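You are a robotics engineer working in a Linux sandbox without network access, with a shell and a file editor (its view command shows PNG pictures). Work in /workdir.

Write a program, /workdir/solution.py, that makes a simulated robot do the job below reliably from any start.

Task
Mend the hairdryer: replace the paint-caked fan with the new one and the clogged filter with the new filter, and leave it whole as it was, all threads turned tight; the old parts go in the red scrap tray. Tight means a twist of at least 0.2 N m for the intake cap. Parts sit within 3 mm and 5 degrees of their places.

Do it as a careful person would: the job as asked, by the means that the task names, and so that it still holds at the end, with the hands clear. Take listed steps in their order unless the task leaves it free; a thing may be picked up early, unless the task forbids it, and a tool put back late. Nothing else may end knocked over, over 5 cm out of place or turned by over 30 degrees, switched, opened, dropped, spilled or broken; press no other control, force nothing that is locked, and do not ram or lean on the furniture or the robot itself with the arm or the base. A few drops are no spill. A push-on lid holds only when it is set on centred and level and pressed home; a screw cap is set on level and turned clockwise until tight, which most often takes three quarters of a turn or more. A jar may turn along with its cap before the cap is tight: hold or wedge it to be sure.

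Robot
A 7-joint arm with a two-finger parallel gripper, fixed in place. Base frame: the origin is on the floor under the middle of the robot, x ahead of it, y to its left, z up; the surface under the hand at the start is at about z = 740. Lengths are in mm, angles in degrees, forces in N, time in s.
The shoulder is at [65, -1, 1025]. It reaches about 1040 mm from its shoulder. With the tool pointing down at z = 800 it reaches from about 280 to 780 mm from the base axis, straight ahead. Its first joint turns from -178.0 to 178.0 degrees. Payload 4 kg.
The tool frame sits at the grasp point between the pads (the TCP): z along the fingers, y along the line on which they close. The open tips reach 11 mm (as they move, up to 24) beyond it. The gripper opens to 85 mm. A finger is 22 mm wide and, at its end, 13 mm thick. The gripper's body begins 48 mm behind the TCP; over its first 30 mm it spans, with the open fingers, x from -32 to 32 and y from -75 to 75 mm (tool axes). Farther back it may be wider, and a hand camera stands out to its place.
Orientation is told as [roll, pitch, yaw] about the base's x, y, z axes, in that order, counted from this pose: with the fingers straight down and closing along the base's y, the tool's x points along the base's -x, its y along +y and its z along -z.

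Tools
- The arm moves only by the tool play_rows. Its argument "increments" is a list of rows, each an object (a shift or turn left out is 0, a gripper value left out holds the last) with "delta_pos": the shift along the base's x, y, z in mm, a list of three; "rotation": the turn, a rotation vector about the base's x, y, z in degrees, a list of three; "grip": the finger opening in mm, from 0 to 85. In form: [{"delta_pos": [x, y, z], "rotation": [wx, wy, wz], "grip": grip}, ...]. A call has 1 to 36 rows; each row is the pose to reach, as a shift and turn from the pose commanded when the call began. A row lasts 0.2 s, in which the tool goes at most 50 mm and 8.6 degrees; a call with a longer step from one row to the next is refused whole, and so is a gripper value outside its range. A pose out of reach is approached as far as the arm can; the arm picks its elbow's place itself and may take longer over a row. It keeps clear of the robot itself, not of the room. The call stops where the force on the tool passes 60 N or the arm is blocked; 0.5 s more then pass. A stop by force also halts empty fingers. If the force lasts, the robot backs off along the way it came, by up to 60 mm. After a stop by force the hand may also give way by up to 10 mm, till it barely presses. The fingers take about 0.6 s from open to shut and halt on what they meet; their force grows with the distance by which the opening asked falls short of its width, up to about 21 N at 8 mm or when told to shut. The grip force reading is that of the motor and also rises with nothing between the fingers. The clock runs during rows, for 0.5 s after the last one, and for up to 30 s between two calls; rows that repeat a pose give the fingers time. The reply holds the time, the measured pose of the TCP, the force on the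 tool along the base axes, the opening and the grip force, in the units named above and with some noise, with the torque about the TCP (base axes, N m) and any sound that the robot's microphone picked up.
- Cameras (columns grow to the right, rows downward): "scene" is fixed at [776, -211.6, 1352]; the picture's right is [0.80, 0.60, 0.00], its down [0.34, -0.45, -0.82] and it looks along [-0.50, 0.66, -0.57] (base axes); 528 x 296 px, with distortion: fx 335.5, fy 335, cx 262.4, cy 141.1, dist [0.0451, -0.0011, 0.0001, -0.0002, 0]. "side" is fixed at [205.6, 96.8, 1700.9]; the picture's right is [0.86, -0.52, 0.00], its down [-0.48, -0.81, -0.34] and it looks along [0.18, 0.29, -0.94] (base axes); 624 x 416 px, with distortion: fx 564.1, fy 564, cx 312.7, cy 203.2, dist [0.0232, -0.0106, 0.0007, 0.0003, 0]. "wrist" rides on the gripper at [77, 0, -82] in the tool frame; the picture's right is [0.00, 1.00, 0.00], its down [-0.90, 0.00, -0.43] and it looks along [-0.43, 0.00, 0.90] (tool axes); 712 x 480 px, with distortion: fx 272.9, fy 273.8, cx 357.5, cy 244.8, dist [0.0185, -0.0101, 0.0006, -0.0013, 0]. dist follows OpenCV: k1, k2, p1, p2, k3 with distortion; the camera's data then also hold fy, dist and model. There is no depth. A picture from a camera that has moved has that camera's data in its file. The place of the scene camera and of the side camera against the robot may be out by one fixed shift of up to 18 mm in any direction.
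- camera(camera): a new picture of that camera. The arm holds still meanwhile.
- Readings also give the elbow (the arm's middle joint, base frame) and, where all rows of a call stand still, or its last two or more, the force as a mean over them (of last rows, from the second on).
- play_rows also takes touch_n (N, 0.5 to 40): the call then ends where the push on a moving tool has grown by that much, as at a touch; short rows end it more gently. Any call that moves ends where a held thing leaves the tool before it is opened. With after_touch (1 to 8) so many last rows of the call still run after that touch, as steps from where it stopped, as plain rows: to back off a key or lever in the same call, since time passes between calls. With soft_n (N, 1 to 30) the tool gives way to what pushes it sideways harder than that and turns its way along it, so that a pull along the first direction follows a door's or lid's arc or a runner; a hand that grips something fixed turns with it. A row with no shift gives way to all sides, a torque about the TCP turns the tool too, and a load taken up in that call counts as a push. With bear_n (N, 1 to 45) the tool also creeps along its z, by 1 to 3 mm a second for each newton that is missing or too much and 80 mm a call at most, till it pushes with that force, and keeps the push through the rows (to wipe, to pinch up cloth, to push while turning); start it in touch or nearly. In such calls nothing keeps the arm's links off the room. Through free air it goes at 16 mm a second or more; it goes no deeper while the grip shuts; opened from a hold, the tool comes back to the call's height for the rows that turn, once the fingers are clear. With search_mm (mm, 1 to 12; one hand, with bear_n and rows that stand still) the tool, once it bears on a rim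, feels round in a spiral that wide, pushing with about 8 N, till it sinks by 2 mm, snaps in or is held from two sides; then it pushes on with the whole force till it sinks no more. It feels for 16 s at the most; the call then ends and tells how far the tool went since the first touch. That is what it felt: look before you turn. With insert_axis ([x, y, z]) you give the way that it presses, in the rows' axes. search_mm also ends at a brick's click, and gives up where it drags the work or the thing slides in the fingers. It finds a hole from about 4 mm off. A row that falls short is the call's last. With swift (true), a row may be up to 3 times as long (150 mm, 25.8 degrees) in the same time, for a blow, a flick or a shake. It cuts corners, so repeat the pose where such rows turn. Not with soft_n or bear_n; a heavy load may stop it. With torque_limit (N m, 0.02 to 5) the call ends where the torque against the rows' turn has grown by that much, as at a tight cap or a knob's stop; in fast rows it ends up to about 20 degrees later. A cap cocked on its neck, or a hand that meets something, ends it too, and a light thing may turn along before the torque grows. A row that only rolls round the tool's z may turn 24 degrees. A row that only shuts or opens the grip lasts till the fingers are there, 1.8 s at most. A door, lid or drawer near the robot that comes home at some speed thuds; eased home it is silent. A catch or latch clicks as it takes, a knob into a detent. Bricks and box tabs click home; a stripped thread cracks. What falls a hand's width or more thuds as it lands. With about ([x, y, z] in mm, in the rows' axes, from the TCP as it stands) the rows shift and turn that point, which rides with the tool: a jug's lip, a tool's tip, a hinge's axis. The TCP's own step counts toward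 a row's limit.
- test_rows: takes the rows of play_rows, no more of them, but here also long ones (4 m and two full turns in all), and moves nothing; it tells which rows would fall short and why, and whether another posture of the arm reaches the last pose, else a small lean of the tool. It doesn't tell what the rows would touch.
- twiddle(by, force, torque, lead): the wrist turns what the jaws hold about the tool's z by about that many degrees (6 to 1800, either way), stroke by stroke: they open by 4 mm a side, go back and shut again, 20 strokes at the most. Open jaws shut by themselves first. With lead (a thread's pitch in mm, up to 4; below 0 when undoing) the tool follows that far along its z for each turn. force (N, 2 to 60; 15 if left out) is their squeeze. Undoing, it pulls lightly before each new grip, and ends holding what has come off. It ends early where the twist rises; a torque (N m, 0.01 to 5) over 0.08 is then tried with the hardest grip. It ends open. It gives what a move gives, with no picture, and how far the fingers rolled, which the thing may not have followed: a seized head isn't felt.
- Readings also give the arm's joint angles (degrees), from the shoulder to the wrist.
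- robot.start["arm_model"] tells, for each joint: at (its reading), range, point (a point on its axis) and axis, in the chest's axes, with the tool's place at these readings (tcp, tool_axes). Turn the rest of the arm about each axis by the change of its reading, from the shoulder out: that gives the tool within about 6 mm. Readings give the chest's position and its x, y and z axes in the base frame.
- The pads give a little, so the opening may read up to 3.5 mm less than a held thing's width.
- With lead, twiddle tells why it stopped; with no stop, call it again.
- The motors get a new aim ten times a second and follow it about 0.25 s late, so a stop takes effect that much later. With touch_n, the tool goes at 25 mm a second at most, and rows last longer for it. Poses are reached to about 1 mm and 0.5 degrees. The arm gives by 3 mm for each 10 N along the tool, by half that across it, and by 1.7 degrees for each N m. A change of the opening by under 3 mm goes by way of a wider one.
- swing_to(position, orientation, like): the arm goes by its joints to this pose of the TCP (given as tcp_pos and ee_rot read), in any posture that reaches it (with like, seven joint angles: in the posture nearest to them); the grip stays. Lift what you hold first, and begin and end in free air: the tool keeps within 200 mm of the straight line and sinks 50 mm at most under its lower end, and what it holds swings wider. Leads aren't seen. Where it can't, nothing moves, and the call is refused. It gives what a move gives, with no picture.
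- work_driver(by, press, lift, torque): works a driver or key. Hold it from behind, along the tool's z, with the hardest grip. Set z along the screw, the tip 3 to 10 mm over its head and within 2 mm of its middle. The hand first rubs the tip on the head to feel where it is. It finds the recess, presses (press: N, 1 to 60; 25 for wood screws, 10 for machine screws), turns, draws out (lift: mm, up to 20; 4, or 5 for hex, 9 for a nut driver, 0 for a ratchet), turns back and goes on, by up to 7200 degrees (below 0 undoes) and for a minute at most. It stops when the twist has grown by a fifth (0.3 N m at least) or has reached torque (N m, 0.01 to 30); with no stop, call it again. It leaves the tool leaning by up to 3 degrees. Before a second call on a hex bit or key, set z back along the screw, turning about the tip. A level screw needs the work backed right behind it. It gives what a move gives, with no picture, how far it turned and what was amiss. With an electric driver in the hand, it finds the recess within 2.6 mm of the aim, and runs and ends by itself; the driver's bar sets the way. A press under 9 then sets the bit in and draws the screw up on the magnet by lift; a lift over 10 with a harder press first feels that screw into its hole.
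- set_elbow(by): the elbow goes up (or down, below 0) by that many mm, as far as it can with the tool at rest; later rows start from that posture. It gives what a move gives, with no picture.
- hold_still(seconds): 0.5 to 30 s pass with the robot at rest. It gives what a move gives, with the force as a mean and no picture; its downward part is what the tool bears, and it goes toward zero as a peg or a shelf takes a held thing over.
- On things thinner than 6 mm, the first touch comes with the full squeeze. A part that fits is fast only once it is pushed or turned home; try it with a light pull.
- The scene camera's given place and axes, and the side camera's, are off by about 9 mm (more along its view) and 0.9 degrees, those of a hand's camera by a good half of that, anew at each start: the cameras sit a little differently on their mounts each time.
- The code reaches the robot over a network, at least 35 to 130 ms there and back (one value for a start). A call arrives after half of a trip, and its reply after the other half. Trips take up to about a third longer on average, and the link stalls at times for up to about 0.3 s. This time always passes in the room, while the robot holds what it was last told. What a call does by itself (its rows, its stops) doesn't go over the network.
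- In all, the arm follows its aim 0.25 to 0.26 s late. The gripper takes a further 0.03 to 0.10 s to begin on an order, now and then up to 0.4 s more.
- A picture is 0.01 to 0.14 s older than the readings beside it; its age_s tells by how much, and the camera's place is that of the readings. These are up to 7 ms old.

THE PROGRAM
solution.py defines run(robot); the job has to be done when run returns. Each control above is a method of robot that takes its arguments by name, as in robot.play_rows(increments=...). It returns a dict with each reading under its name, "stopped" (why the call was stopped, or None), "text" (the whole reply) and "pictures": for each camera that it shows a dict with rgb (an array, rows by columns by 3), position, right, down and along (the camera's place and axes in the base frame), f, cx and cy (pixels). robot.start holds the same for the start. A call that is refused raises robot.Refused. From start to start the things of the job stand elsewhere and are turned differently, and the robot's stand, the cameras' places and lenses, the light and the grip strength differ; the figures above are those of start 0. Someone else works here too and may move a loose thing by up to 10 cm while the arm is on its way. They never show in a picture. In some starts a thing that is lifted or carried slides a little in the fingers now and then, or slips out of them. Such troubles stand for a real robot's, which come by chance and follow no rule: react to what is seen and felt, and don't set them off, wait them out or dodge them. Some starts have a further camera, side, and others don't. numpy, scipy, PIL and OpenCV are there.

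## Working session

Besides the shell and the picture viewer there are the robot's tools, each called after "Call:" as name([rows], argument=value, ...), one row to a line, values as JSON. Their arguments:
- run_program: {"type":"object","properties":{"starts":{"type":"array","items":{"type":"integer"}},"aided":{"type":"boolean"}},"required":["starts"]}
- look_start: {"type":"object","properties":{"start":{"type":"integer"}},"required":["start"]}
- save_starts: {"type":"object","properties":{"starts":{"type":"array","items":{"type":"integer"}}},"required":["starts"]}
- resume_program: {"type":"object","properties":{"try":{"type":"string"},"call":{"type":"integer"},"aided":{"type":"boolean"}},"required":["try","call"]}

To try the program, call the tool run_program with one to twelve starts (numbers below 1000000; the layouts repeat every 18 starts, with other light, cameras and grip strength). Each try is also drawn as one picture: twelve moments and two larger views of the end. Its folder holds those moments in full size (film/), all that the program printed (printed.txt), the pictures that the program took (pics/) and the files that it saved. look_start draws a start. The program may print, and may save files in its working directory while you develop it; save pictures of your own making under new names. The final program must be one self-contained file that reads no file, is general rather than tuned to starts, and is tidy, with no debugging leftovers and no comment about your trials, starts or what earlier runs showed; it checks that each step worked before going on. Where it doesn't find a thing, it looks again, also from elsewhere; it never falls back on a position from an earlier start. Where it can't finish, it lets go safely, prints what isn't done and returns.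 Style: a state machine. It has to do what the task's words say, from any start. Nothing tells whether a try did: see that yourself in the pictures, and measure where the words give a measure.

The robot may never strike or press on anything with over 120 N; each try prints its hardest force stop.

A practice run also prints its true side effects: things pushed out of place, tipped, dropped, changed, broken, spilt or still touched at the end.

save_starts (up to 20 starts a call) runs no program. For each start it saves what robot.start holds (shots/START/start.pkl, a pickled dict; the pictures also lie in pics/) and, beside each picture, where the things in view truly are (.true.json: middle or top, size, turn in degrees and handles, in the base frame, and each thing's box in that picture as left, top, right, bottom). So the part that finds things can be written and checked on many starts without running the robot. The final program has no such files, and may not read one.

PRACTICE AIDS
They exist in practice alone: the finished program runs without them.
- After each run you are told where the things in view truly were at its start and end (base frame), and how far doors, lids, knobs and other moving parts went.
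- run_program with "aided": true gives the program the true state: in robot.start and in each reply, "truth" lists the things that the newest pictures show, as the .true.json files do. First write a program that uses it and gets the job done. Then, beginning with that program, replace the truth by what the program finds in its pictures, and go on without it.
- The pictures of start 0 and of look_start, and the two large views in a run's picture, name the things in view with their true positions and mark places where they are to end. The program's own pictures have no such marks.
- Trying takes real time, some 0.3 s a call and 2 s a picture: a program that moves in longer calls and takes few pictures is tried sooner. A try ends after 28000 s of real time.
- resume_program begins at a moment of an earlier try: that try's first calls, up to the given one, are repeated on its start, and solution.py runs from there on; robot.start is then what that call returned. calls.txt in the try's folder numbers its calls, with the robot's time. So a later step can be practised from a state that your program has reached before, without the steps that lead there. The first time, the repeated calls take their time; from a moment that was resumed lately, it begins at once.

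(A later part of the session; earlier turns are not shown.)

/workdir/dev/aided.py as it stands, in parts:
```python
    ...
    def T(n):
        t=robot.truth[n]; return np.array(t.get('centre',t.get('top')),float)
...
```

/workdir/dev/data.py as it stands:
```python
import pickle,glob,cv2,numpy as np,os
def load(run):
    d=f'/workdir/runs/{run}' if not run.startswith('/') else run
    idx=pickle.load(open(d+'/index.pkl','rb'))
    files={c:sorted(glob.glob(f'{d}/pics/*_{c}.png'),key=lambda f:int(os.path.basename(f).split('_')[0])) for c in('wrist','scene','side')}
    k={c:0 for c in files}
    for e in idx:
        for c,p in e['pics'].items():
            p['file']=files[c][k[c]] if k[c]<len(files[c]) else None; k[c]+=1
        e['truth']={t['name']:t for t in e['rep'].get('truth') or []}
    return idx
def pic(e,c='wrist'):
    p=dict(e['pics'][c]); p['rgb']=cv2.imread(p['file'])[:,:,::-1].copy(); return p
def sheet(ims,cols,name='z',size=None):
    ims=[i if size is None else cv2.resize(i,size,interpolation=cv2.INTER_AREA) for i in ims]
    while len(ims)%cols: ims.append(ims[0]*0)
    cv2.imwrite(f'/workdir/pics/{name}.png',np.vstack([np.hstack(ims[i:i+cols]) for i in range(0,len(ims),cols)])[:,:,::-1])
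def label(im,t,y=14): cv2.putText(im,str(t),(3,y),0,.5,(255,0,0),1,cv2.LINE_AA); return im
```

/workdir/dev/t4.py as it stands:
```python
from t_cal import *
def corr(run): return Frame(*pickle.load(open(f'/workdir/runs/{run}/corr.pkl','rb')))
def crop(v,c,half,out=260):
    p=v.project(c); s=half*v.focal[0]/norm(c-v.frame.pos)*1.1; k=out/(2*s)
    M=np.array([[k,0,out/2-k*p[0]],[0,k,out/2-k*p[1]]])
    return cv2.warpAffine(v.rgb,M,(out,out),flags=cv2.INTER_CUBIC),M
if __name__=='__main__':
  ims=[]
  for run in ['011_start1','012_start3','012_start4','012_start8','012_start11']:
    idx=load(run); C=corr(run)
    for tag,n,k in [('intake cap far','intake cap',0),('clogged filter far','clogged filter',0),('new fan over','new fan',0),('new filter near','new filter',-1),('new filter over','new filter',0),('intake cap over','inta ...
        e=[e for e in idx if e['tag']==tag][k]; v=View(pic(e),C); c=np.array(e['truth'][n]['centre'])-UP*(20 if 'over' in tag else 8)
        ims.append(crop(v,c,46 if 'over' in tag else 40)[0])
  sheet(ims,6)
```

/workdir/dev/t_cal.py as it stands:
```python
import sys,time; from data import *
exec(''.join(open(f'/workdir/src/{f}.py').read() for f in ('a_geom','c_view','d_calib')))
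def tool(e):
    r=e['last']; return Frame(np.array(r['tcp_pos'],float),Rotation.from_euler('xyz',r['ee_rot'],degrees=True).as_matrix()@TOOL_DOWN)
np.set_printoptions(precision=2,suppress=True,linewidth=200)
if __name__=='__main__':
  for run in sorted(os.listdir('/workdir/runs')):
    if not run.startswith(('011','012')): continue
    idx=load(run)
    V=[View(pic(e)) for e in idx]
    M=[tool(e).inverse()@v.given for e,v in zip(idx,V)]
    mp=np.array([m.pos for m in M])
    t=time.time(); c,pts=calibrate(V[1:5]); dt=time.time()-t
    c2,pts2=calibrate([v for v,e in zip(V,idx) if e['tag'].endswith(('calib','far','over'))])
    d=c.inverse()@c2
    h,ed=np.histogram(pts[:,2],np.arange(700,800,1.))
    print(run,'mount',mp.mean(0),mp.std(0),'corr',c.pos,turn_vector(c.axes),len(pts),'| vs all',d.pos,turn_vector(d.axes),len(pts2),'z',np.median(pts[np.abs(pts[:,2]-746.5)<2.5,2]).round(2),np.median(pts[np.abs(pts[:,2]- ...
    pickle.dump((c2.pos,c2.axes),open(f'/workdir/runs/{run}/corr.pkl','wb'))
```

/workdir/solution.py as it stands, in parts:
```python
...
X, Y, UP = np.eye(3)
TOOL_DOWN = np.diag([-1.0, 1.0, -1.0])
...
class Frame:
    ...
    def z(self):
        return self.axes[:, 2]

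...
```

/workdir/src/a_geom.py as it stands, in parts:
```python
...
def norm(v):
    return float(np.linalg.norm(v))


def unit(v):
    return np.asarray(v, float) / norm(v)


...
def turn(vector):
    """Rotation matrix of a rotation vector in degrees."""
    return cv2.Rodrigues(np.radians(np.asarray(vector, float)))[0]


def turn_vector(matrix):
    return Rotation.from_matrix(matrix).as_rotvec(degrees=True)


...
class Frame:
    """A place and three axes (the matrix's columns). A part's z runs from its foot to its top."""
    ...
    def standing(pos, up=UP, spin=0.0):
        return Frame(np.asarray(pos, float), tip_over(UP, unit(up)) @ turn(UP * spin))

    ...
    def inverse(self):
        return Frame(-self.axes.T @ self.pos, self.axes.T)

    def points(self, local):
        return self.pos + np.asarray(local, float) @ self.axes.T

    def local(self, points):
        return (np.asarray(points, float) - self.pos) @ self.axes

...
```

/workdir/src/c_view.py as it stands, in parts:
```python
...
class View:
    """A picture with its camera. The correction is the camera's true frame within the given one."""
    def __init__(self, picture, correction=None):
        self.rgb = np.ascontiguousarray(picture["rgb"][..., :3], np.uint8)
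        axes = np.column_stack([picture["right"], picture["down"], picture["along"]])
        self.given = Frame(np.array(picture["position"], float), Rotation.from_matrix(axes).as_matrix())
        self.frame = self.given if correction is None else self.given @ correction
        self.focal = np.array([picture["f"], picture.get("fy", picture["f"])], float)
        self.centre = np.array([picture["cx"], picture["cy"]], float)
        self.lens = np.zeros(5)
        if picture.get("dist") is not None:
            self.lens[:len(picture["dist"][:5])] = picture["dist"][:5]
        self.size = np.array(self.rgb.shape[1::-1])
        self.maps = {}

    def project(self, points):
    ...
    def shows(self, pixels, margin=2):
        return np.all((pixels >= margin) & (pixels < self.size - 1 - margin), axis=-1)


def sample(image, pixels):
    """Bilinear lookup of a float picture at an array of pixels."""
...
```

View /workdir/pics/z.png

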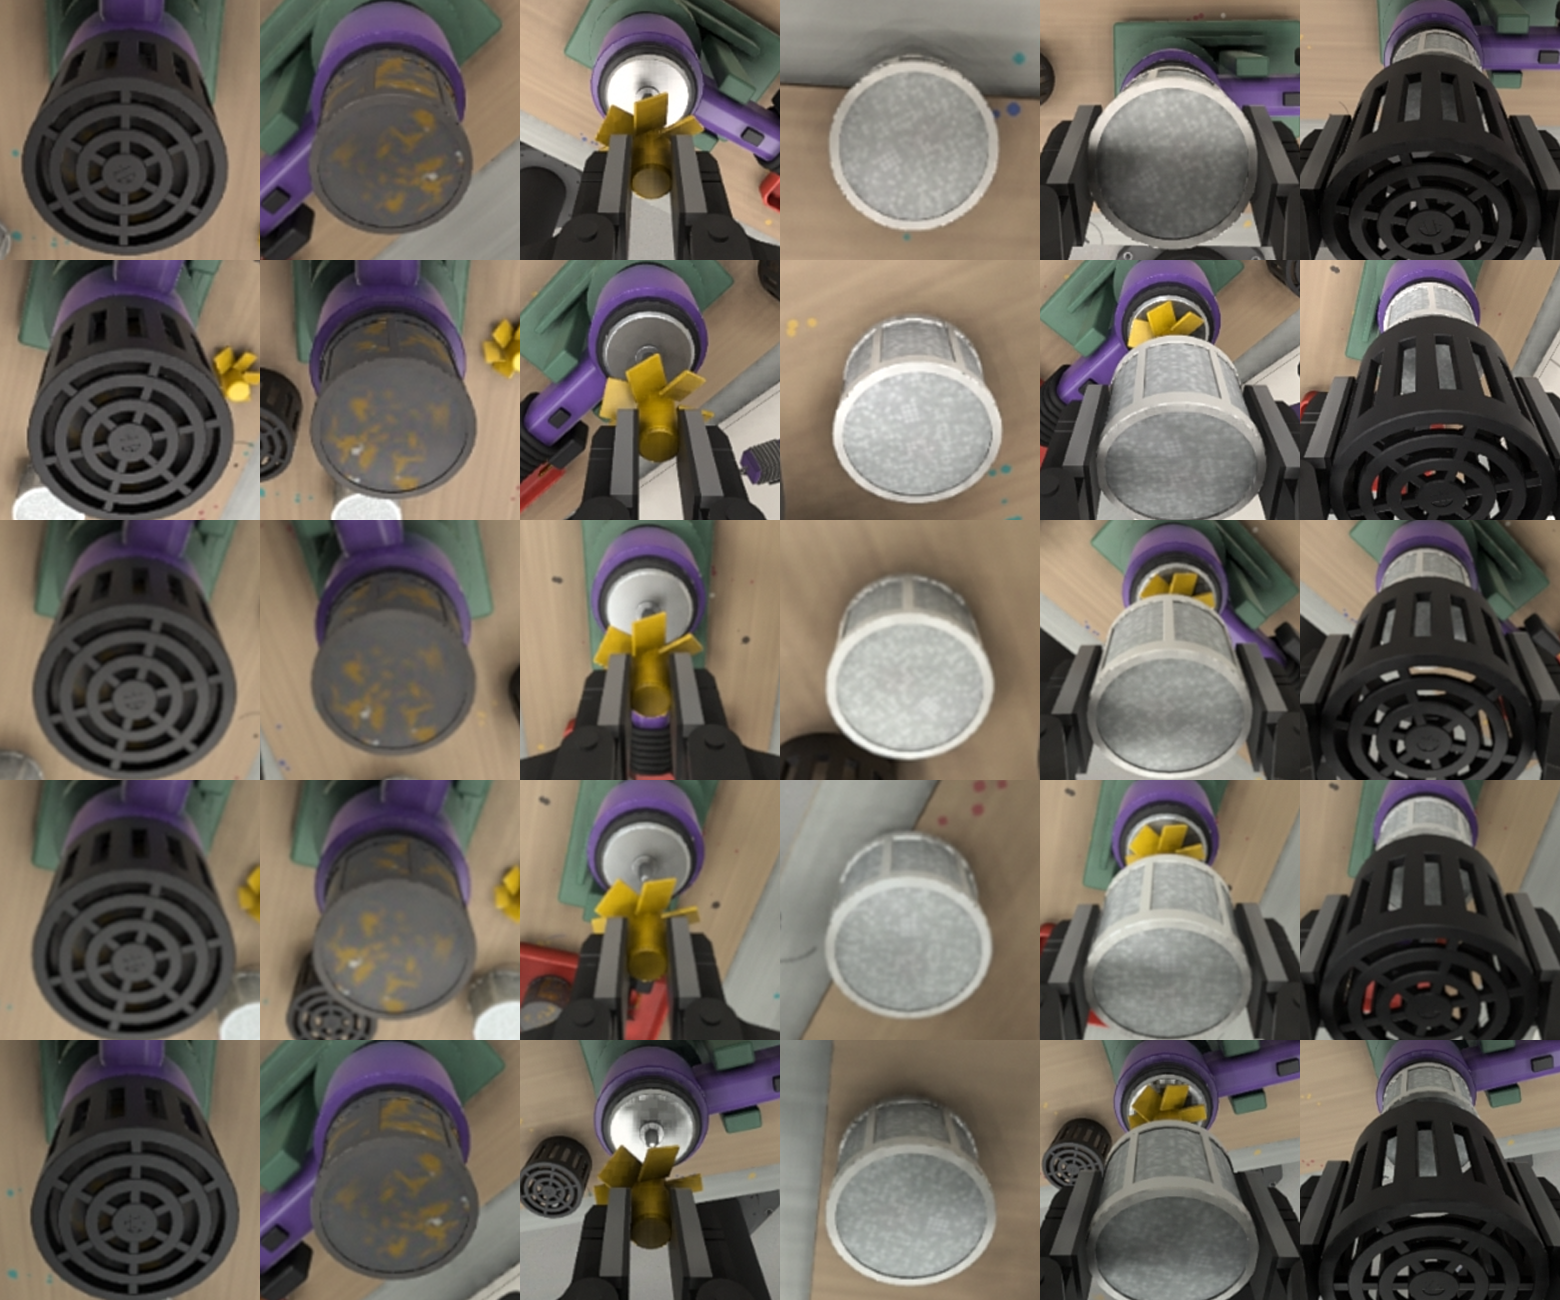

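View /workdir/pics/y.png

```text
The path /workdir/pics/y.png does not exist. Please provide a valid path.
```

```bash
cd /workdir/dev && python -c "
from data import *
idx=load('012_start4')
sheet([pic(idx[i])['rgb'] for i in (1,2,3,4)],2,'y')
import pickle
ims=[]
for s in range(0,18,3):
    st=pickle.load(open(f'/workdir/shots/{s}/start.pkl','rb'))
    ims+=[cv2.resize(np.ascontiguousarray(st['pictures'][c]['rgb']),(w,270),interpolation=cv2.INTER_AREA) for c,w in (('scene',480),('side',405),('wrist',400))]
rows=[np.hstack(ims[i:i+3]) for i in range(0,18,3)]
cv2.imwrite('/workdir/pics/z.png',np.vstack(rows)[:,:,::-1])
"
```

```text
(no output)
```

View /workdir/pics/y.png

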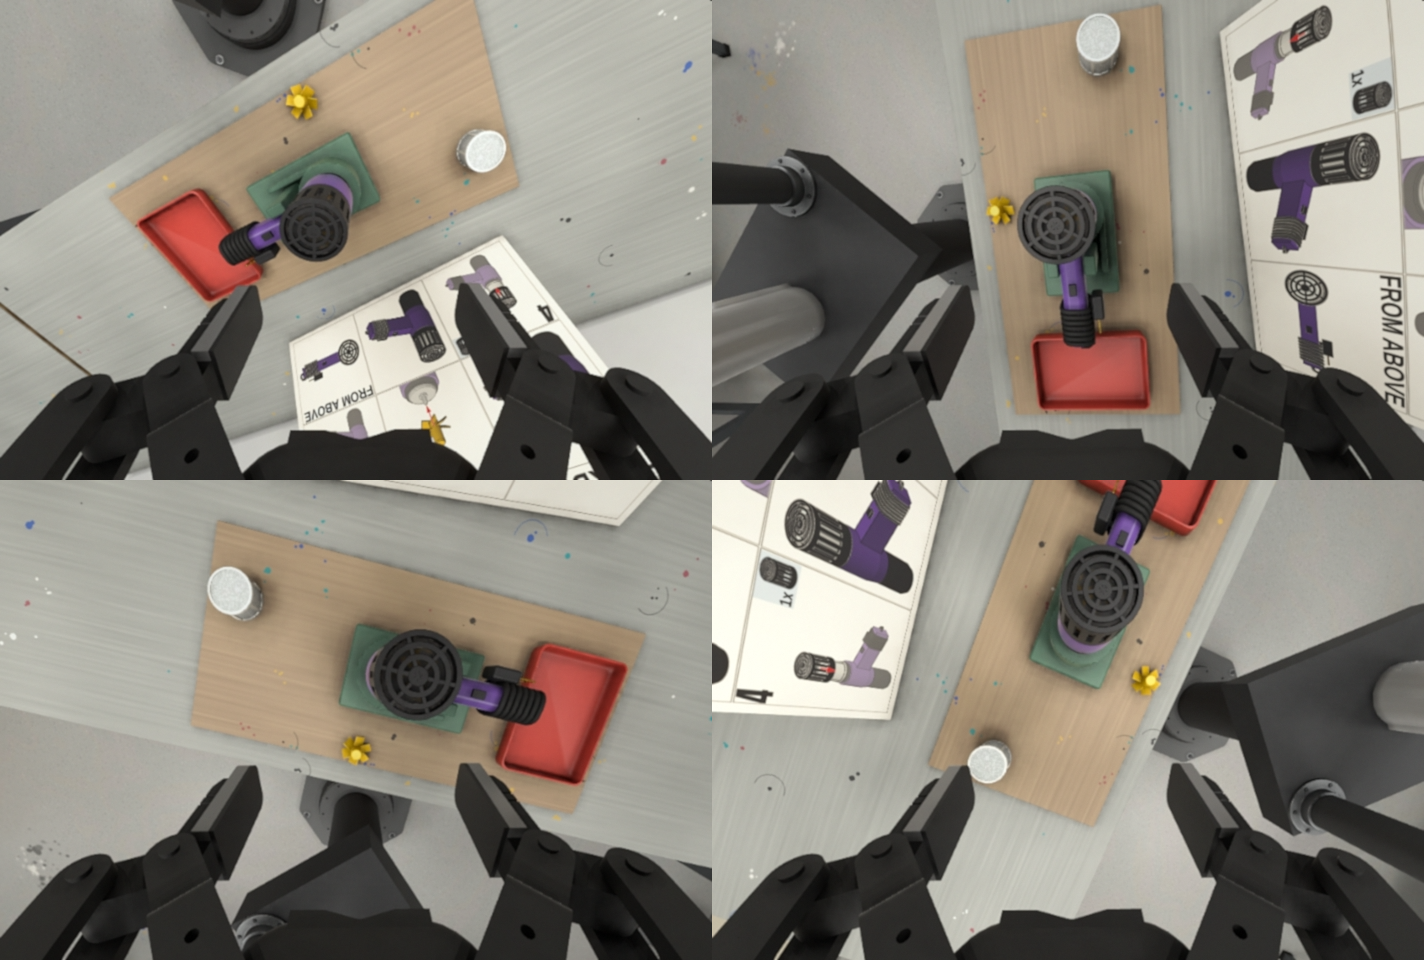

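View /workdir/pics/z.png

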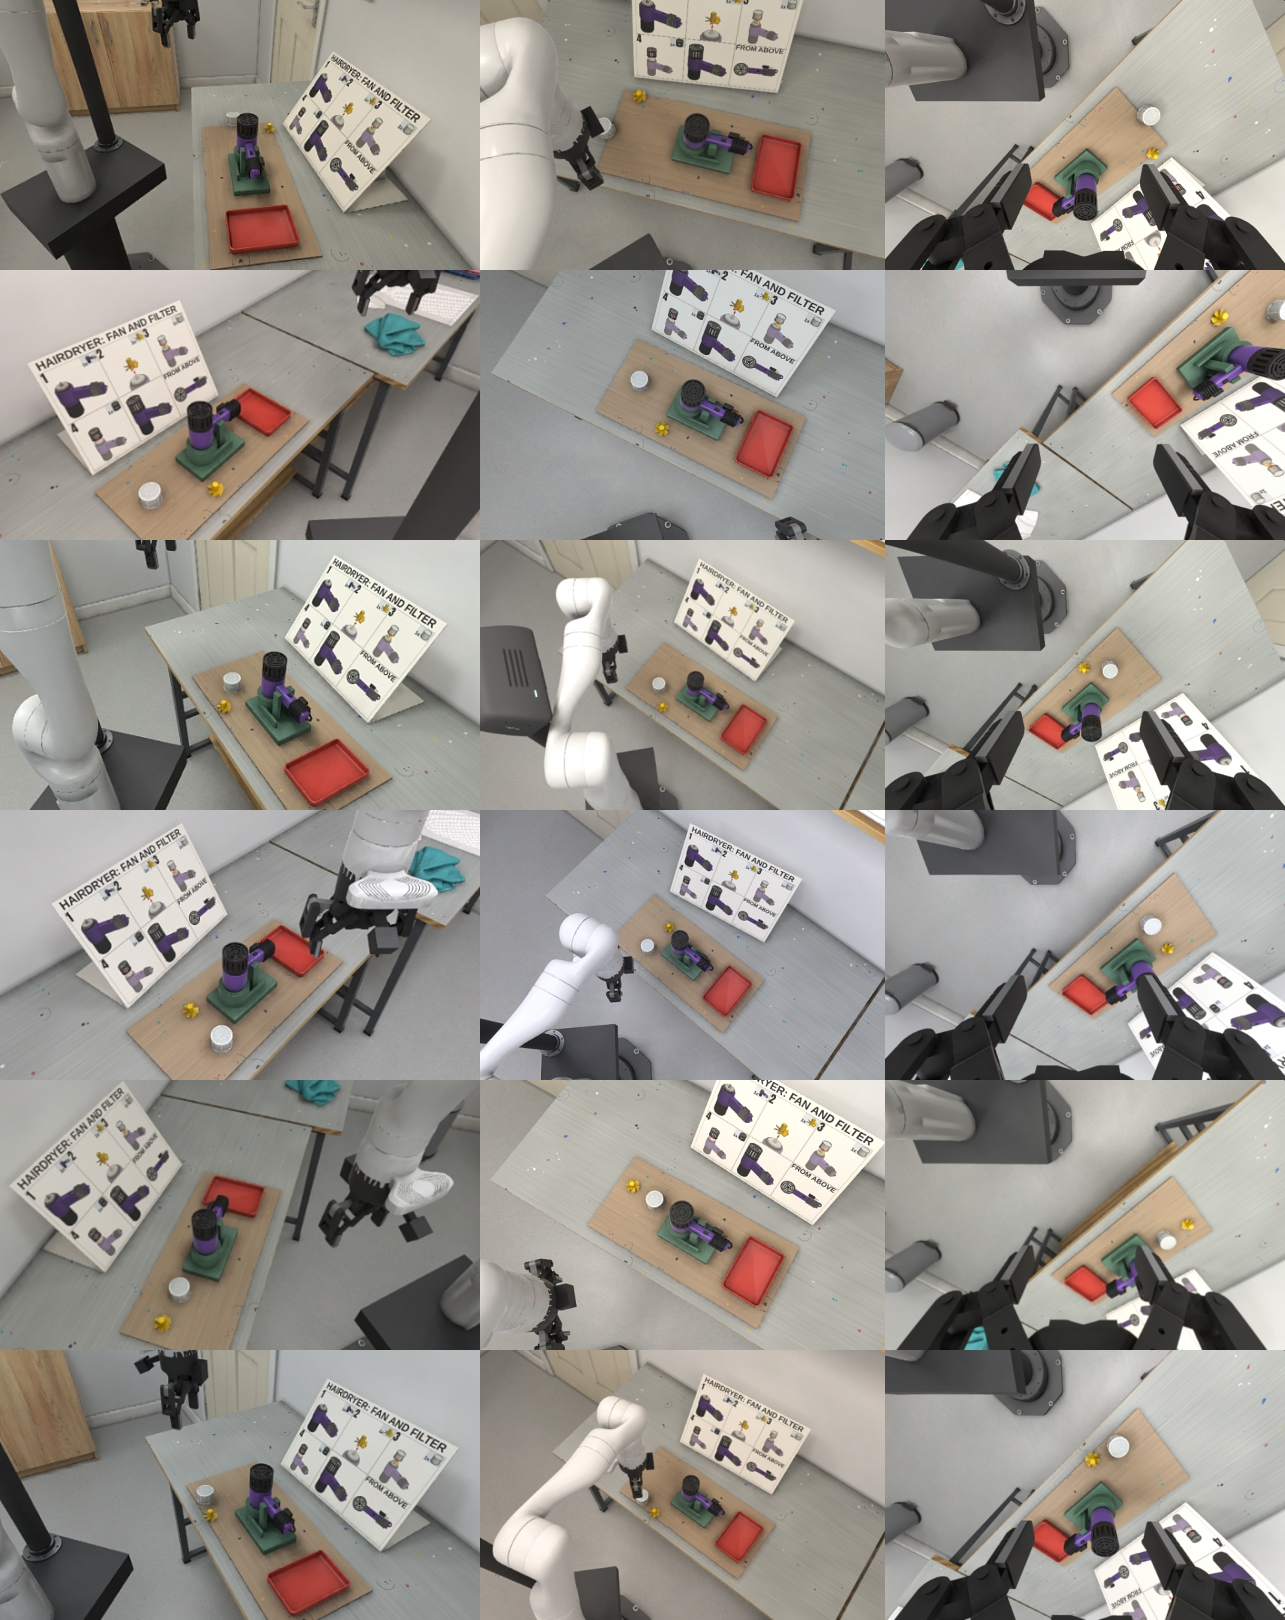

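```bash
cd /workdir/dev && cat > t5.py <<'E'
from t4 import *
ims=[]
for run in ['012_start3','012_start8']:
    idx=load(run); C=corr(run)
    for tag,n,k,half,dz in [('paint-caked fan far','paint-caked fan',0,36,8),('paint-caked fan held','paint-caked fan',0,42,18),('new fan near','new fan',-1,26,0),('new fan gripped','new fan',-1,26,0),('new fan aligned','new fan',0,36,10),('new fan left','new fan',0,36,8),('new filter left','new filter',0,40,8),('intake cap left','intake cap',-1,42,0)]:
        e=[e for e in idx if e['tag']==tag][k]; v=View(pic(e),C); c=np.array(e['truth'][n]['centre'])-UP*dz
        ims.append(crop(v,c,half,390)[0])
sheet(ims,4)
E
OMP_NUM_THREADS=1 python t5.py
```

```text
(no output)
```

View /workdir/pics/z.png

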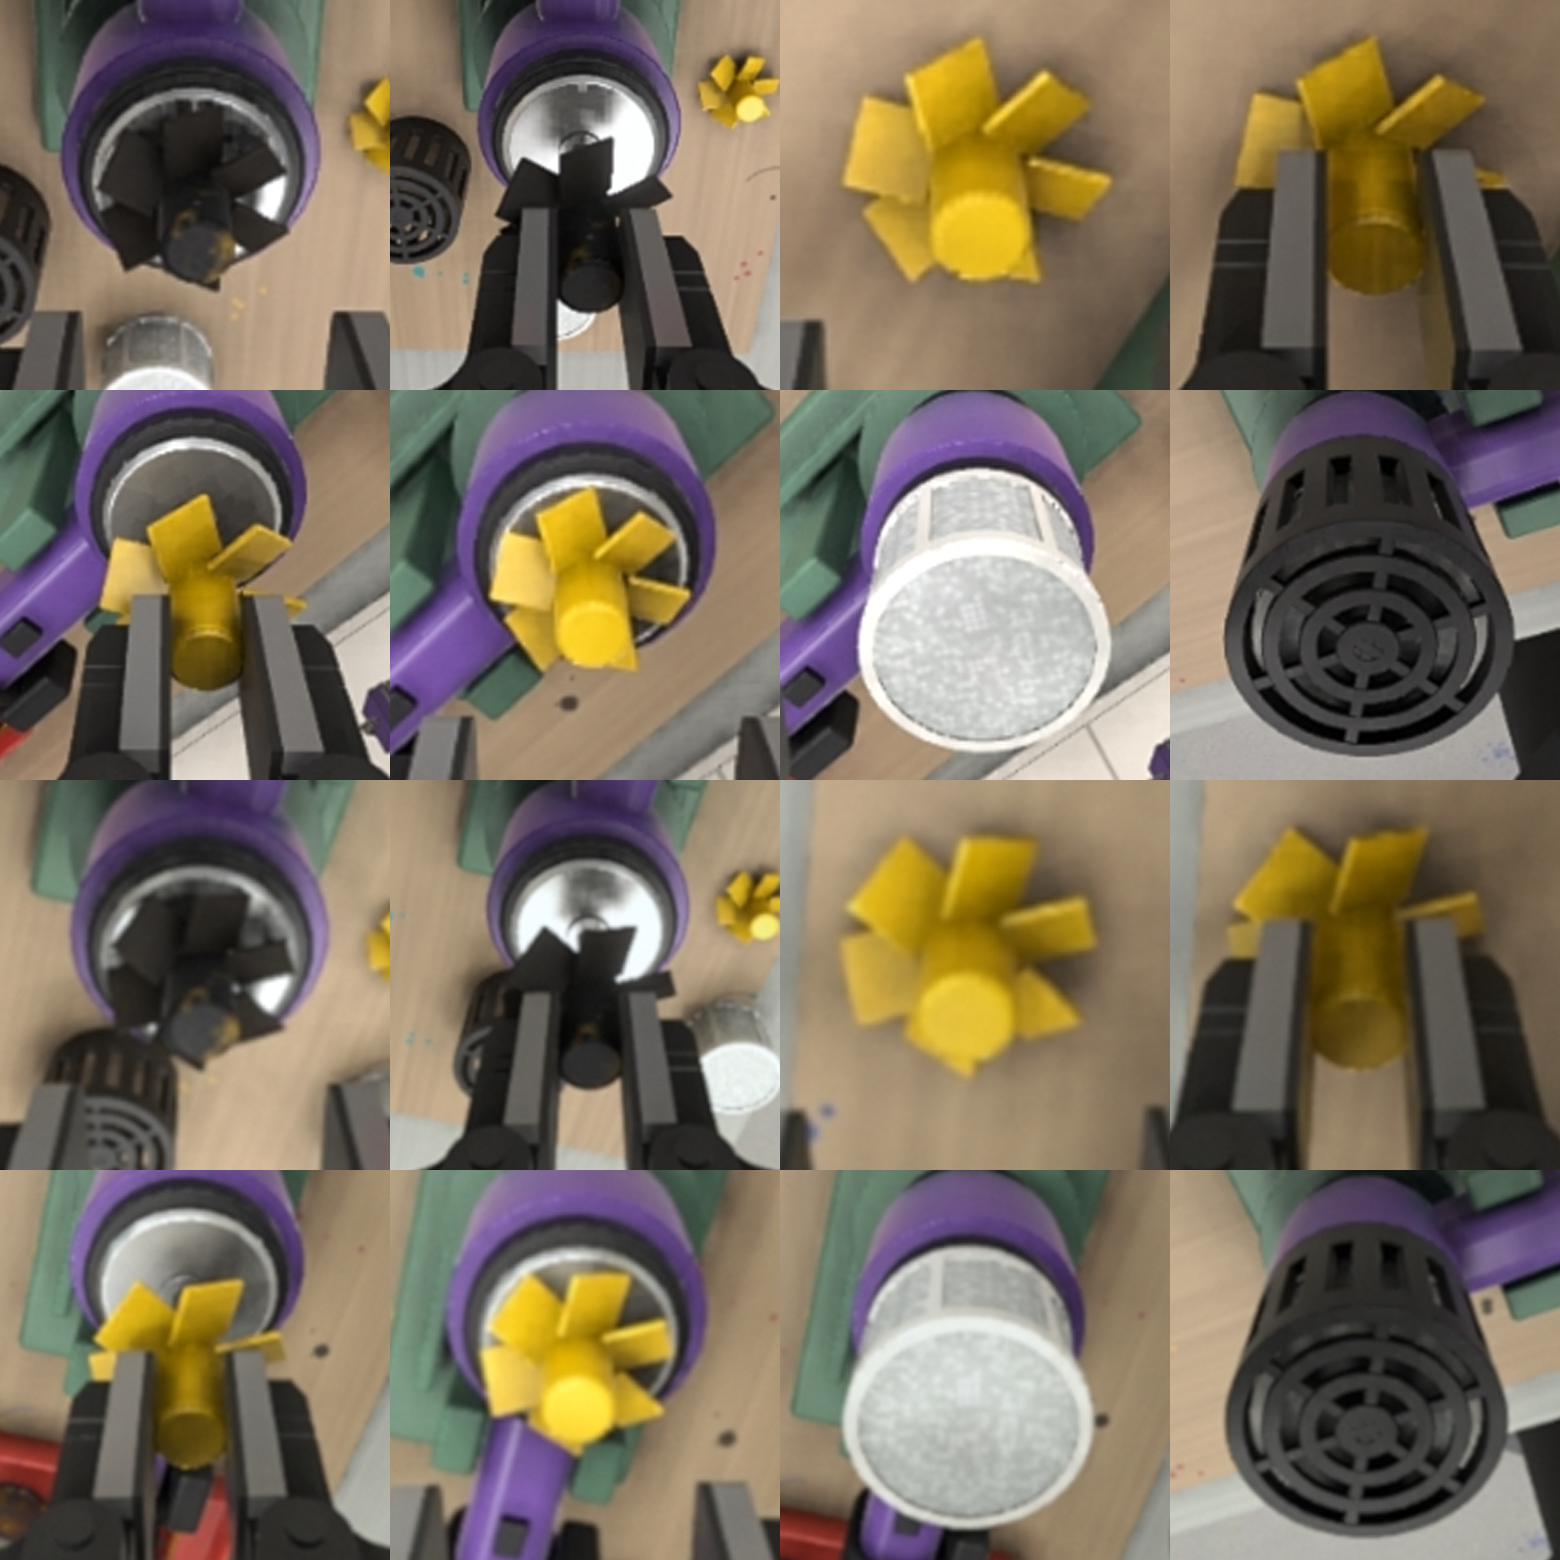

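```bash
cd /workdir/dev && cat > t6.py <<'E'
from t4 import *
ax=turn(unit([1,1,0])*2)@UP
def top(v,F,h,half=34,res=.2):
    g=np.arange(-half,half,res); P=np.stack([*np.meshgrid(g,-g),np.full((len(g),)*2,h)],-1)
    px=v.project(F.points(P)).astype(np.float32); return cv2.remap(v.rgb,px[...,0],px[...,1],cv2.INTER_CUBIC)
ims=[]
for run in ['012_start3','012_start2']:
    idx=load(run); C=corr(run)
    for tag,n,h in [('intake cap far','intake cap',24.5),('new filter left','new filter',18.5),('paint-caked fan far','paint-caked fan',-7),('new fan near','new fan',-7)]:
        e=[e for e in idx if e['tag']==tag][-1 if 'near' in tag else 0]; v=View(pic(e),C); t=e['truth'][n]
        F=Frame.standing(t['centre'],ax if t['centre'][2]>850 else UP,t['yaw'])
        im=top(v,F,h)
        if 'cap' in n or 'caked' in n: im=(np.clip(im/130,0,1)**.8*255).astype(np.uint8)
        for r in (5,10,15,20,25,30): 
            for a in range(0,360,30): cv2.circle(im,(int(170+r*5*np.cos(np.radians(a))),int(170+r*5*np.sin(np.radians(a)))),1,(255,0,0),-1)
        ims.append(im)
sheet(ims,4)
E
OMP_NUM_THREADS=1 python t6.py
```

```text
(no output)
```

View /workdir/pics/z.png

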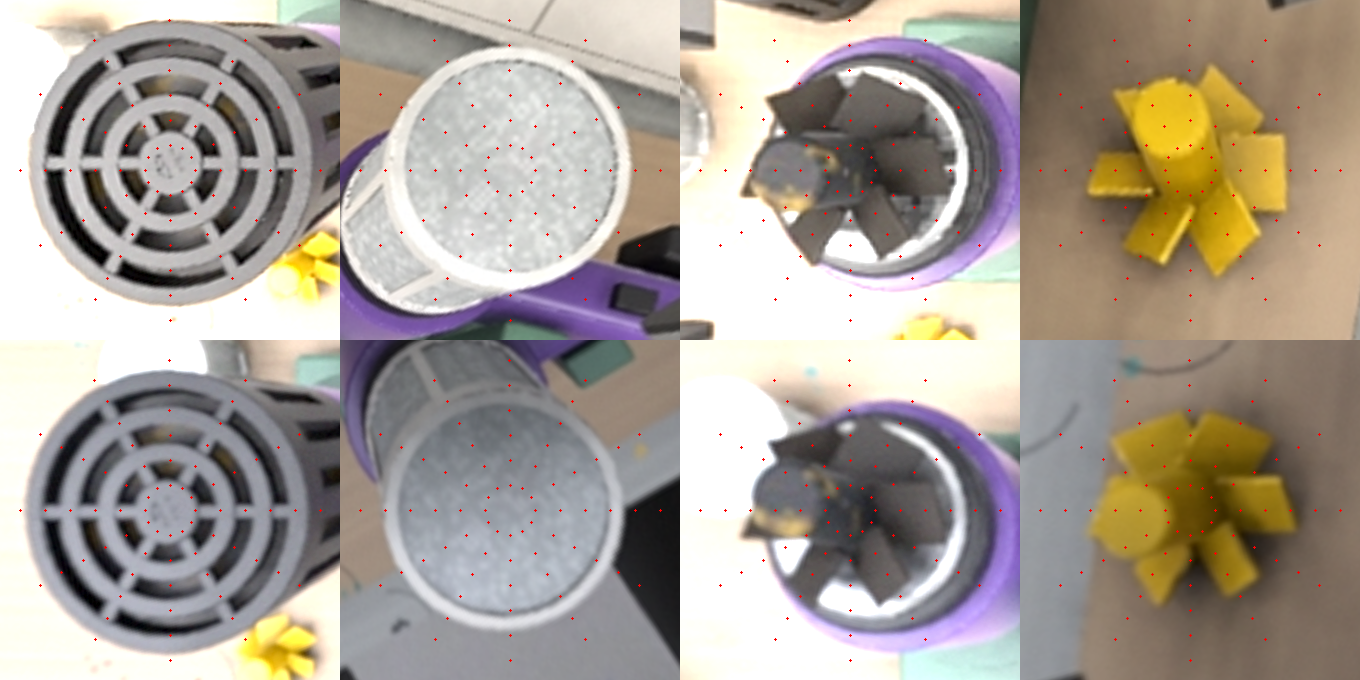

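```bash
cd /workdir && cat > src/e_fit.py <<'E'
# ---------------------------------------------------------------- fitting shapes to edges

def circle(radius, height, count=48):
    angles = np.linspace(0, 2 * np.pi, count, endpoint=False)
    return np.column_stack([radius * np.cos(angles), radius * np.sin(angles), np.full(count, float(height))])


def drum(radius, low, high, top_radius=None):
    return np.vstack([circle(radius, low), circle(top_radius or radius, high)])


def box(xs, ys, zs):
    return np.array(list(itertools.product(xs, ys, zs)), float)


class Outline:
    """The convex outline of some corners in a picture."""

    def __init__(self, pixels):
        order = cv2.convexHull(pixels.astype(np.float32), returnPoints=False)[:, 0]
        self.order = np.append(order, order[0])
        self.corners = pixels[self.order]
        sides = np.diff(self.corners, axis=0)
        self.lengths = np.maximum(np.linalg.norm(sides, axis=1), 1e-6)
        self.normals = sides[:, ::-1] * [1, -1] / self.lengths[:, None]

    def covers(self, pixels, margin):
        offsets = np.sum(self.corners[:-1] * self.normals, axis=1)
        return np.all(pixels @ self.normals.T < offsets + margin, axis=1)

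    def spread(self, points, spacing):
        """Evenly spaced places between the corners' points, and the outward direction at each."""
        ends = np.concatenate([[0], np.cumsum(self.lengths)])
        places = np.arange(spacing / 2, ends[-1], spacing)
        side = np.searchsorted(ends, places) - 1
        share = ((places - ends[side]) / self.lengths[side])[:, None]
        return points[self.order[side]] * (1 - share) + points[self.order[side + 1]] * share, self.normals[side]


@dataclass(frozen=True)
class Layer:
    """Convex solids whose common outline shows as an edge. The cue is the colour step from outside
    to inside, or None for any step. A marking lies on a face that looks up (1) or down (-1)."""
    solids: list
    cue: tuple = None
    marking: int = 0
    shows: bool = True


def visible_edges(layers, frame, view, spacing):
    """Points of the shape on edges that the view shows, their normals and their cues. Earlier layers hide later ones."""
    eye = frame.local(view.frame.pos)
    hiding, found = [], [(np.zeros((0, 3)), np.zeros((0, 2)), np.zeros((0, 3)))]
    for layer in layers:
        if layer.marking and layer.marking * (eye[2] - layer.solids[0][0, 2]) < 0.3 * norm(eye):
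            continue
        outlines = [Outline(view.project(frame.points(solid))) for solid in layer.solids]
        for solid, outline in zip(layer.solids if layer.shows else (), outlines):
            points, normals = outline.spread(solid, spacing)
            pixels = view.project(frame.points(points))
            free = view.shows(pixels)
            for other in hiding + [o for o in outlines if o is not outline] + view.blind:
                free &= ~other.covers(pixels + normals, 1.0)
            found.append((points[free], normals[free], np.tile(layer.cue or (0, 0, 0), (free.sum(), 1))))
        if not layer.marking:
            hiding += outlines
    return [np.vstack(column) for column in zip(*found)]


def nearest_edges(view, pixels, normals, cues, reach):
    """How far along each normal the picture has a fitting edge, and how clear that is, from 0 to 1."""
    steps = np.arange(-np.ceil(2 * reach) - 3, np.ceil(2 * reach) + 4) / 2
    colours = sample(view.smooth, pixels[:, None] + steps[None, :, None] * normals[:, None])
    changes = colours[:, :-4] - colours[:, 4:]
    strength = np.where(cues.any(axis=1)[:, None], np.einsum("nsc,nc->ns", changes, cues),
                        np.linalg.norm(changes, axis=2) / np.sqrt(3))
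    strength /= 0.12 * colours.mean(axis=(1, 2))[:, None] + 4
    before, here, after = strength[:, :-2], strength[:, 1:-1], strength[:, 2:]
    offsets = steps[3:-3] + 0.25 * (before - after) / np.minimum(before - 2 * here + after, -1e-6)
    peaks = np.where((here >= before) & (here > after), np.maximum(here, 0), 0)
    best = np.argmax(np.sqrt(peaks) * np.exp(-(steps[3:-3] / reach) ** 2), axis=1)
    rows = np.arange(len(best))
    return np.clip(offsets[rows, best], -reach - 1, reach + 1), np.minimum(peaks[rows, best], 1.0) ** 2


@dataclass(frozen=True)
class Fit:
    frame: Frame
    score: float
    count: int


def fit_shape(layers, views, guess, leeway, reaches=(4, 3, 2, 1.2, 0.8, 0.8), axes=np.eye(3), spacing=2.5):
    """Moves a shape from the guess till its edges lie on the pictures' edges. The leeway tells how far
    it may be off along and about the axes. The score is the share of its edges that were found."""
    def moved(change):
        return Frame(guess.pos + axes @ change[:3], turn(axes @ change[3:]) @ guess.axes)

    change, prior = np.zeros(6), np.diag(1 / np.square(leeway))
    score, count = 0.0, 0
    for reach_mm in reaches:
        frame, probes = moved(change), [moved(change + 0.01 * step) for step in np.eye(6)]
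        left, right, hits = prior.copy(), -prior @ change, []
        for view in views:
            depth = view.frame.local(frame.pos)[2]
            if depth < 50:
                continue
            points, normals, cues = visible_edges(layers, frame, view, spacing)
            if len(points) == 0:
                continue
            reach = max(1.8, reach_mm * view.focal[0] / depth)
            pixels = view.project(frame.points(points))
            offsets, clear = nearest_edges(view, pixels, normals, cues, reach)
            slopes = 100 * np.sum((view.project([p.points(points) for p in probes]) - pixels) * normals, axis=2)
            weights = clear / (1 + (offsets / (0.3 * reach)) ** 2) / reach
            left += slopes * weights @ slopes.T
            right += slopes @ (weights * offsets)
            hits.append(clear * np.exp(-offsets ** 2))
        if not hits:
            return Fit(frame, 0.0, 0)
        change = change + np.linalg.solve(left, right)
        score, count = float(np.mean(np.concatenate(hits))), sum(map(len, hits))
    return Fit(moved(change), score, count)


E
python - <<'E'
import re
s=open('/workdir/src/c_view.py').read()
s=s.replace("        self.maps = {}\n","        self.smooth = cv2.GaussianBlur(self.rgb.astype(np.float32), (0, 0), 0.6)\n        self.blind = []\n")
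open('/workdir/src/c_view.py','w').write(s)
E
cat > dev/v.py <<'E'
import sys,time; from data import *
exec(''.join(open(f'/workdir/src/{f}.py').read() for f in ('a_geom','c_view','d_calib','e_fit')))
np.set_printoptions(precision=2,suppress=True,linewidth=200)
RUNS=[r for r in sorted(os.listdir('/workdir/runs')) if r.startswith(('011','012'))]
AX=turn(unit([1,1,0])*2)@UP
def tool(e):
    r=e['last']; return Frame(np.array(r['tcp_pos'],float),Rotation.from_euler('xyz',r['ee_rot'],degrees=True).as_matrix()@TOOL_DOWN)
def corr(run): return Frame(*pickle.load(open(f'/workdir/runs/{run}/corr.pkl','rb')))
def crop(v,c,half,out=260):
    p=v.project(c); s=half*v.focal[0]/norm(c-v.frame.pos)*1.1; k=out/(2*s)
    M=np.array([[k,0,out/2-k*p[0]],[0,k,out/2-k*p[1]]])
    return cv2.warpAffine(v.rgb,M,(out,out),flags=cv2.INTER_CUBIC),M
def hand_solids(w):
    tip=24-13*(w/85)**2.2
    S=[]
    for s in (-1,1):
        S+=[box((-11.5,11.5),(s*(w/2),s*(w/2+8)),(tip-38,tip+.5)),box((-11.5,11.5),(s*(w/2+6),s*(w/2+15)),(tip-45,tip-4)),
            np.vstack([box((-19,19),(s*(w/2+2),s*(w/2+26)),(tip-38,)),box((-19,19),(s*10,s*78),(-60,))])]
    return S+[box((-32,32),(-40,40),(-48,-70))]
def view(e,C):
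    v=View(pic(e),C); T=tool(e); T=Frame(v.given.pos-T.axes@np.array([76.9,0,-81.35]),T.axes); v.tool=T
    v.blind=[Outline(v.project(T.points(s))) for s in hand_solids(e['last']['gripper_width'])]
    return v
def draw(v,layers,F,half,out=300,c=None,gain=1):
    im,M=crop(v,F.pos if c is None else c,half,out); im=np.clip(im*float(gain),0,255).astype(np.uint8)
    P,N,Cu=visible_edges(layers,F,v,2.5)
    if len(P):
        px=v.project(F.points(P)); o,cl=nearest_edges(v,px,N,Cu,1.8)
        for p,ok in zip(px@M[:,:2].T+M[:,2],cl*np.exp(-o**2)): cv2.circle(im,tuple(np.round(p*8).astype(int)),8,(0,255,0) if ok>.4 else (255,0,0),-1,cv2.LINE_AA,3)
    return im
def tframe(e,n):
    t=e['truth'][n]; return Frame.standing(t['centre'],AX if t['centre'][2]>850 else UP,t['yaw'])
def ents(idx,tag): return [e for e in idx if e['tag']==tag]
E
cat > dev/t7.py <<'E'
from v import *
run='012_start3'; idx=load(run); C=corr(run); ims=[]
for e in (idx[1],ents(idx,'new fan over')[0],ents(idx,'new filter over')[0],ents(idx,'new fan near')[0]):
    v=view(e,C); im=v.rgb.copy()
    for o in v.blind: cv2.polylines(im,[np.round(o.corners).astype(np.int32)],True,(255,0,0),1)
    ims.append(im)
sheet(ims,2)
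E
cd dev; OMP_NUM_THREADS=1 python t7.py
```

```text
(no output)
```

View /workdir/pics/z.png

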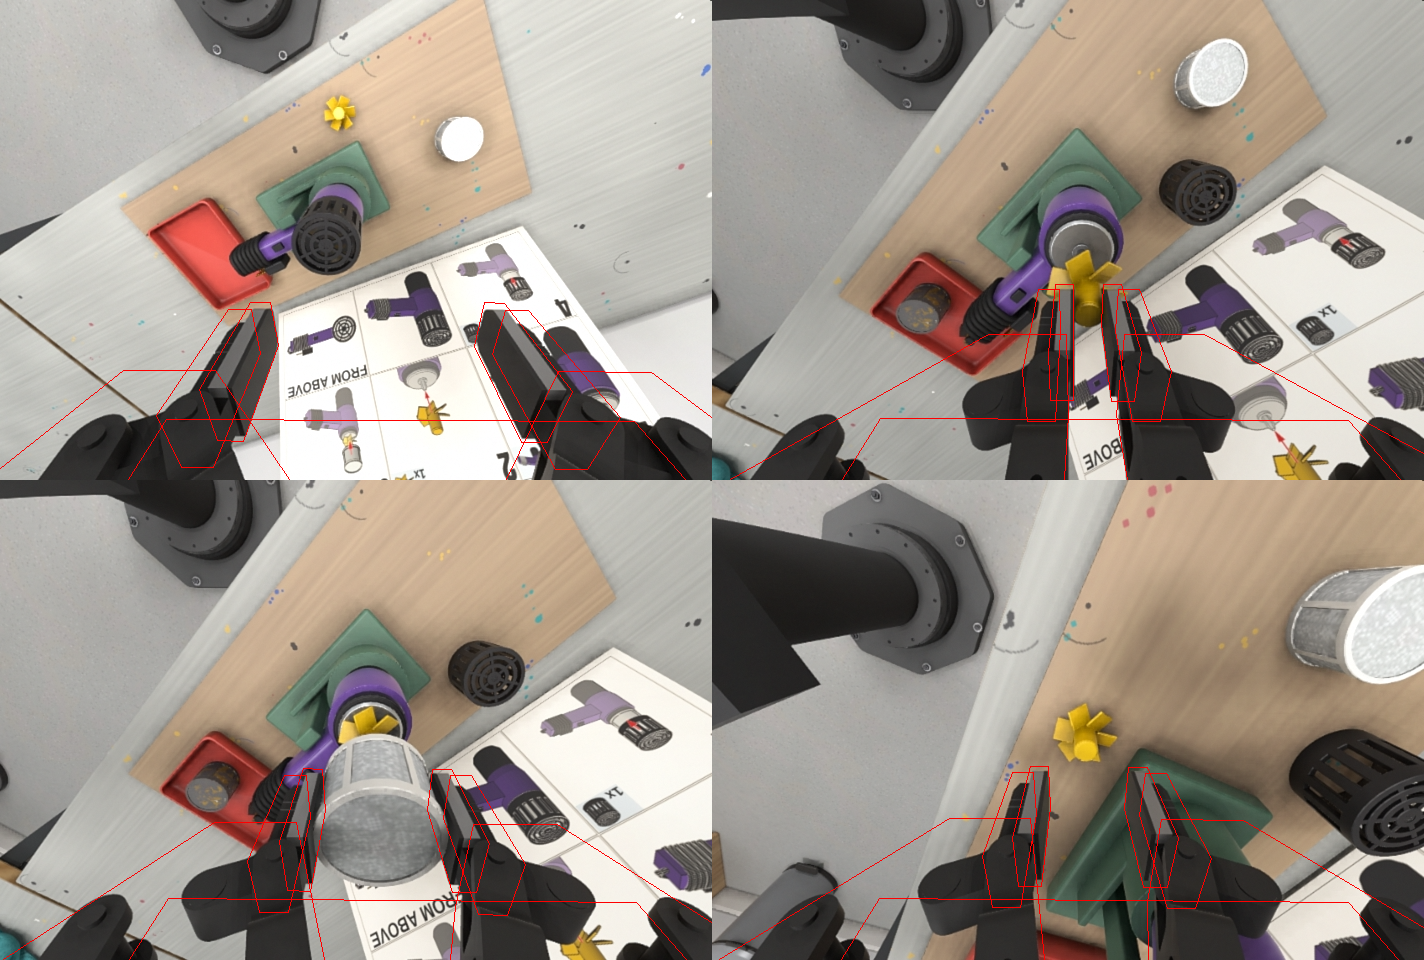

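```bash
cd /workdir/dev && python - <<'E'
s=open('v.py').read()
s=s.replace("box((-11.5,11.5),(s*(w/2),s*(w/2+8)),(tip-38,tip+.5)),box((-11.5,11.5),(s*(w/2+6),s*(w/2+15)),(tip-45,tip-4)),","np.vstack([box((-11,11),(s*(w/2),s*(w/2+8)),(tip-1,)),box((-11,11),(s*(w/2),s*(w/2+17)),(tip-14,tip-40))]),")
s=s.replace("np.vstack([box((-19,19),(s*(w/2+2),s*(w/2+26)),(tip-38,)),box((-19,19),(s*10,s*78),(-60,))])]","np.vstack([box((-14,14),(s*(w/2+2),s*(w/2+32)),(tip-42,)),box((-14,14),(s*12,s*75),(-60,))])]")
s=s.replace("box((-32,32),(-40,40),(-48,-70))","box((-30,30),(-36,36),(-52,-70))")
s+='''
YEL=(.5,.5,-1); DARK=(-1/3,)*3; PUR=(.3,-1,.7); LIGHT=(1/3,)*3
def fan_shape(p,cue=YEL):
    rh,top,rout,wid,pitch,hb,th,foot=p
    blade=box((rh-1,rout),(-wid/2,wid/2),(-th/2,th/2))@turn(X*pitch).T+UP*hb
    return [Layer([drum(rh,foot,top)]+[blade@turn(UP*a).T for a in range(0,360,60)],cue)]
def cap_shape(p):
    rt,rb,low=p[:3]
    return [Layer([circle(r,24.7)],None,1) for r in p[3:]]+[Layer([drum(rb,low,24.7,rt)],DARK)]
def filter_shape(p):
    rt,ri,rb,low,hi=p
    return [Layer([circle(ri,hi)],DARK,1),Layer([drum(rb,low,18.7,rt)],None)]
FAN0=[7,13,19,13,42,-7,1.2,-12]; CAP0=[28.6,28.8,-24.7,25,20.7,17.5,13.2,10,6.3]; FIL0=[24,21,24,-18.7,18.7]
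'''
open('v.py','w').write(s)
E
cat > t7.py <<'E'
from v import *
ims=[]
for run in ('012_start3','012_start2','012_start8'):
    idx=load(run); C=corr(run)
    for n,L,half in (('new fan',fan_shape(FAN0),26),('new filter',filter_shape(FIL0),40),('intake cap',cap_shape(CAP0),46)):
        es=[ents(idx,n+' far')[-1],ents(idx,n+' near')[-1]]; V=[view(e,C) for e in es]; F=tframe(es[1],n)
        t=time.time(); f=fit_shape(L,V,F,[5,5,5,5,5,10]); d=F.inverse()@f.frame
        print(run,n,f.frame.pos-F.pos,turn_vector(d.axes),round(f.score,2),f.count,round(time.time()-t,2))
        ims.append(draw(V[1],L,f.frame,half,400))
sheet(ims,3)
E
OMP_NUM_THREADS=1 python t7.py
```

```text
012_start3 new fan [-0.96  0.45  0.35] [1.05 1.14 1.18] 0.75 159 0.1
012_start3 new filter [-0.01  1.17  0.79] [ 0.85 -0.87 -2.25] 0.66 344 0.05
012_start3 intake cap [-0.07  0.7   0.19] [ 0.14 -0.69 -0.55] 0.69 952 0.13
012_start2 new fan [-0.49  0.67 -1.57] [-0.24  1.21  1.01] 0.75 154 0.1
012_start2 new filter [-1.72  0.14 -0.43] [-0.88 -1.62 -1.88] 0.67 344 0.04
012_start2 intake cap [-0.51  0.94 -0.34] [-0.49 -0.63 -5.43] 0.63 962 0.08
012_start8 new fan [-0.6  -0.87 -0.9 ] [-0.11 -1.4   0.66] 0.77 151 0.06
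012_start8 new filter [-0.7  -0.67  0.46] [ 1.03 -0.76  1.96] 0.62 330 0.04
012_start8 intake cap [-0.85 -1.33  0.16] [-0.21 -0.91 -3.52] 0.63 915 0.08
```

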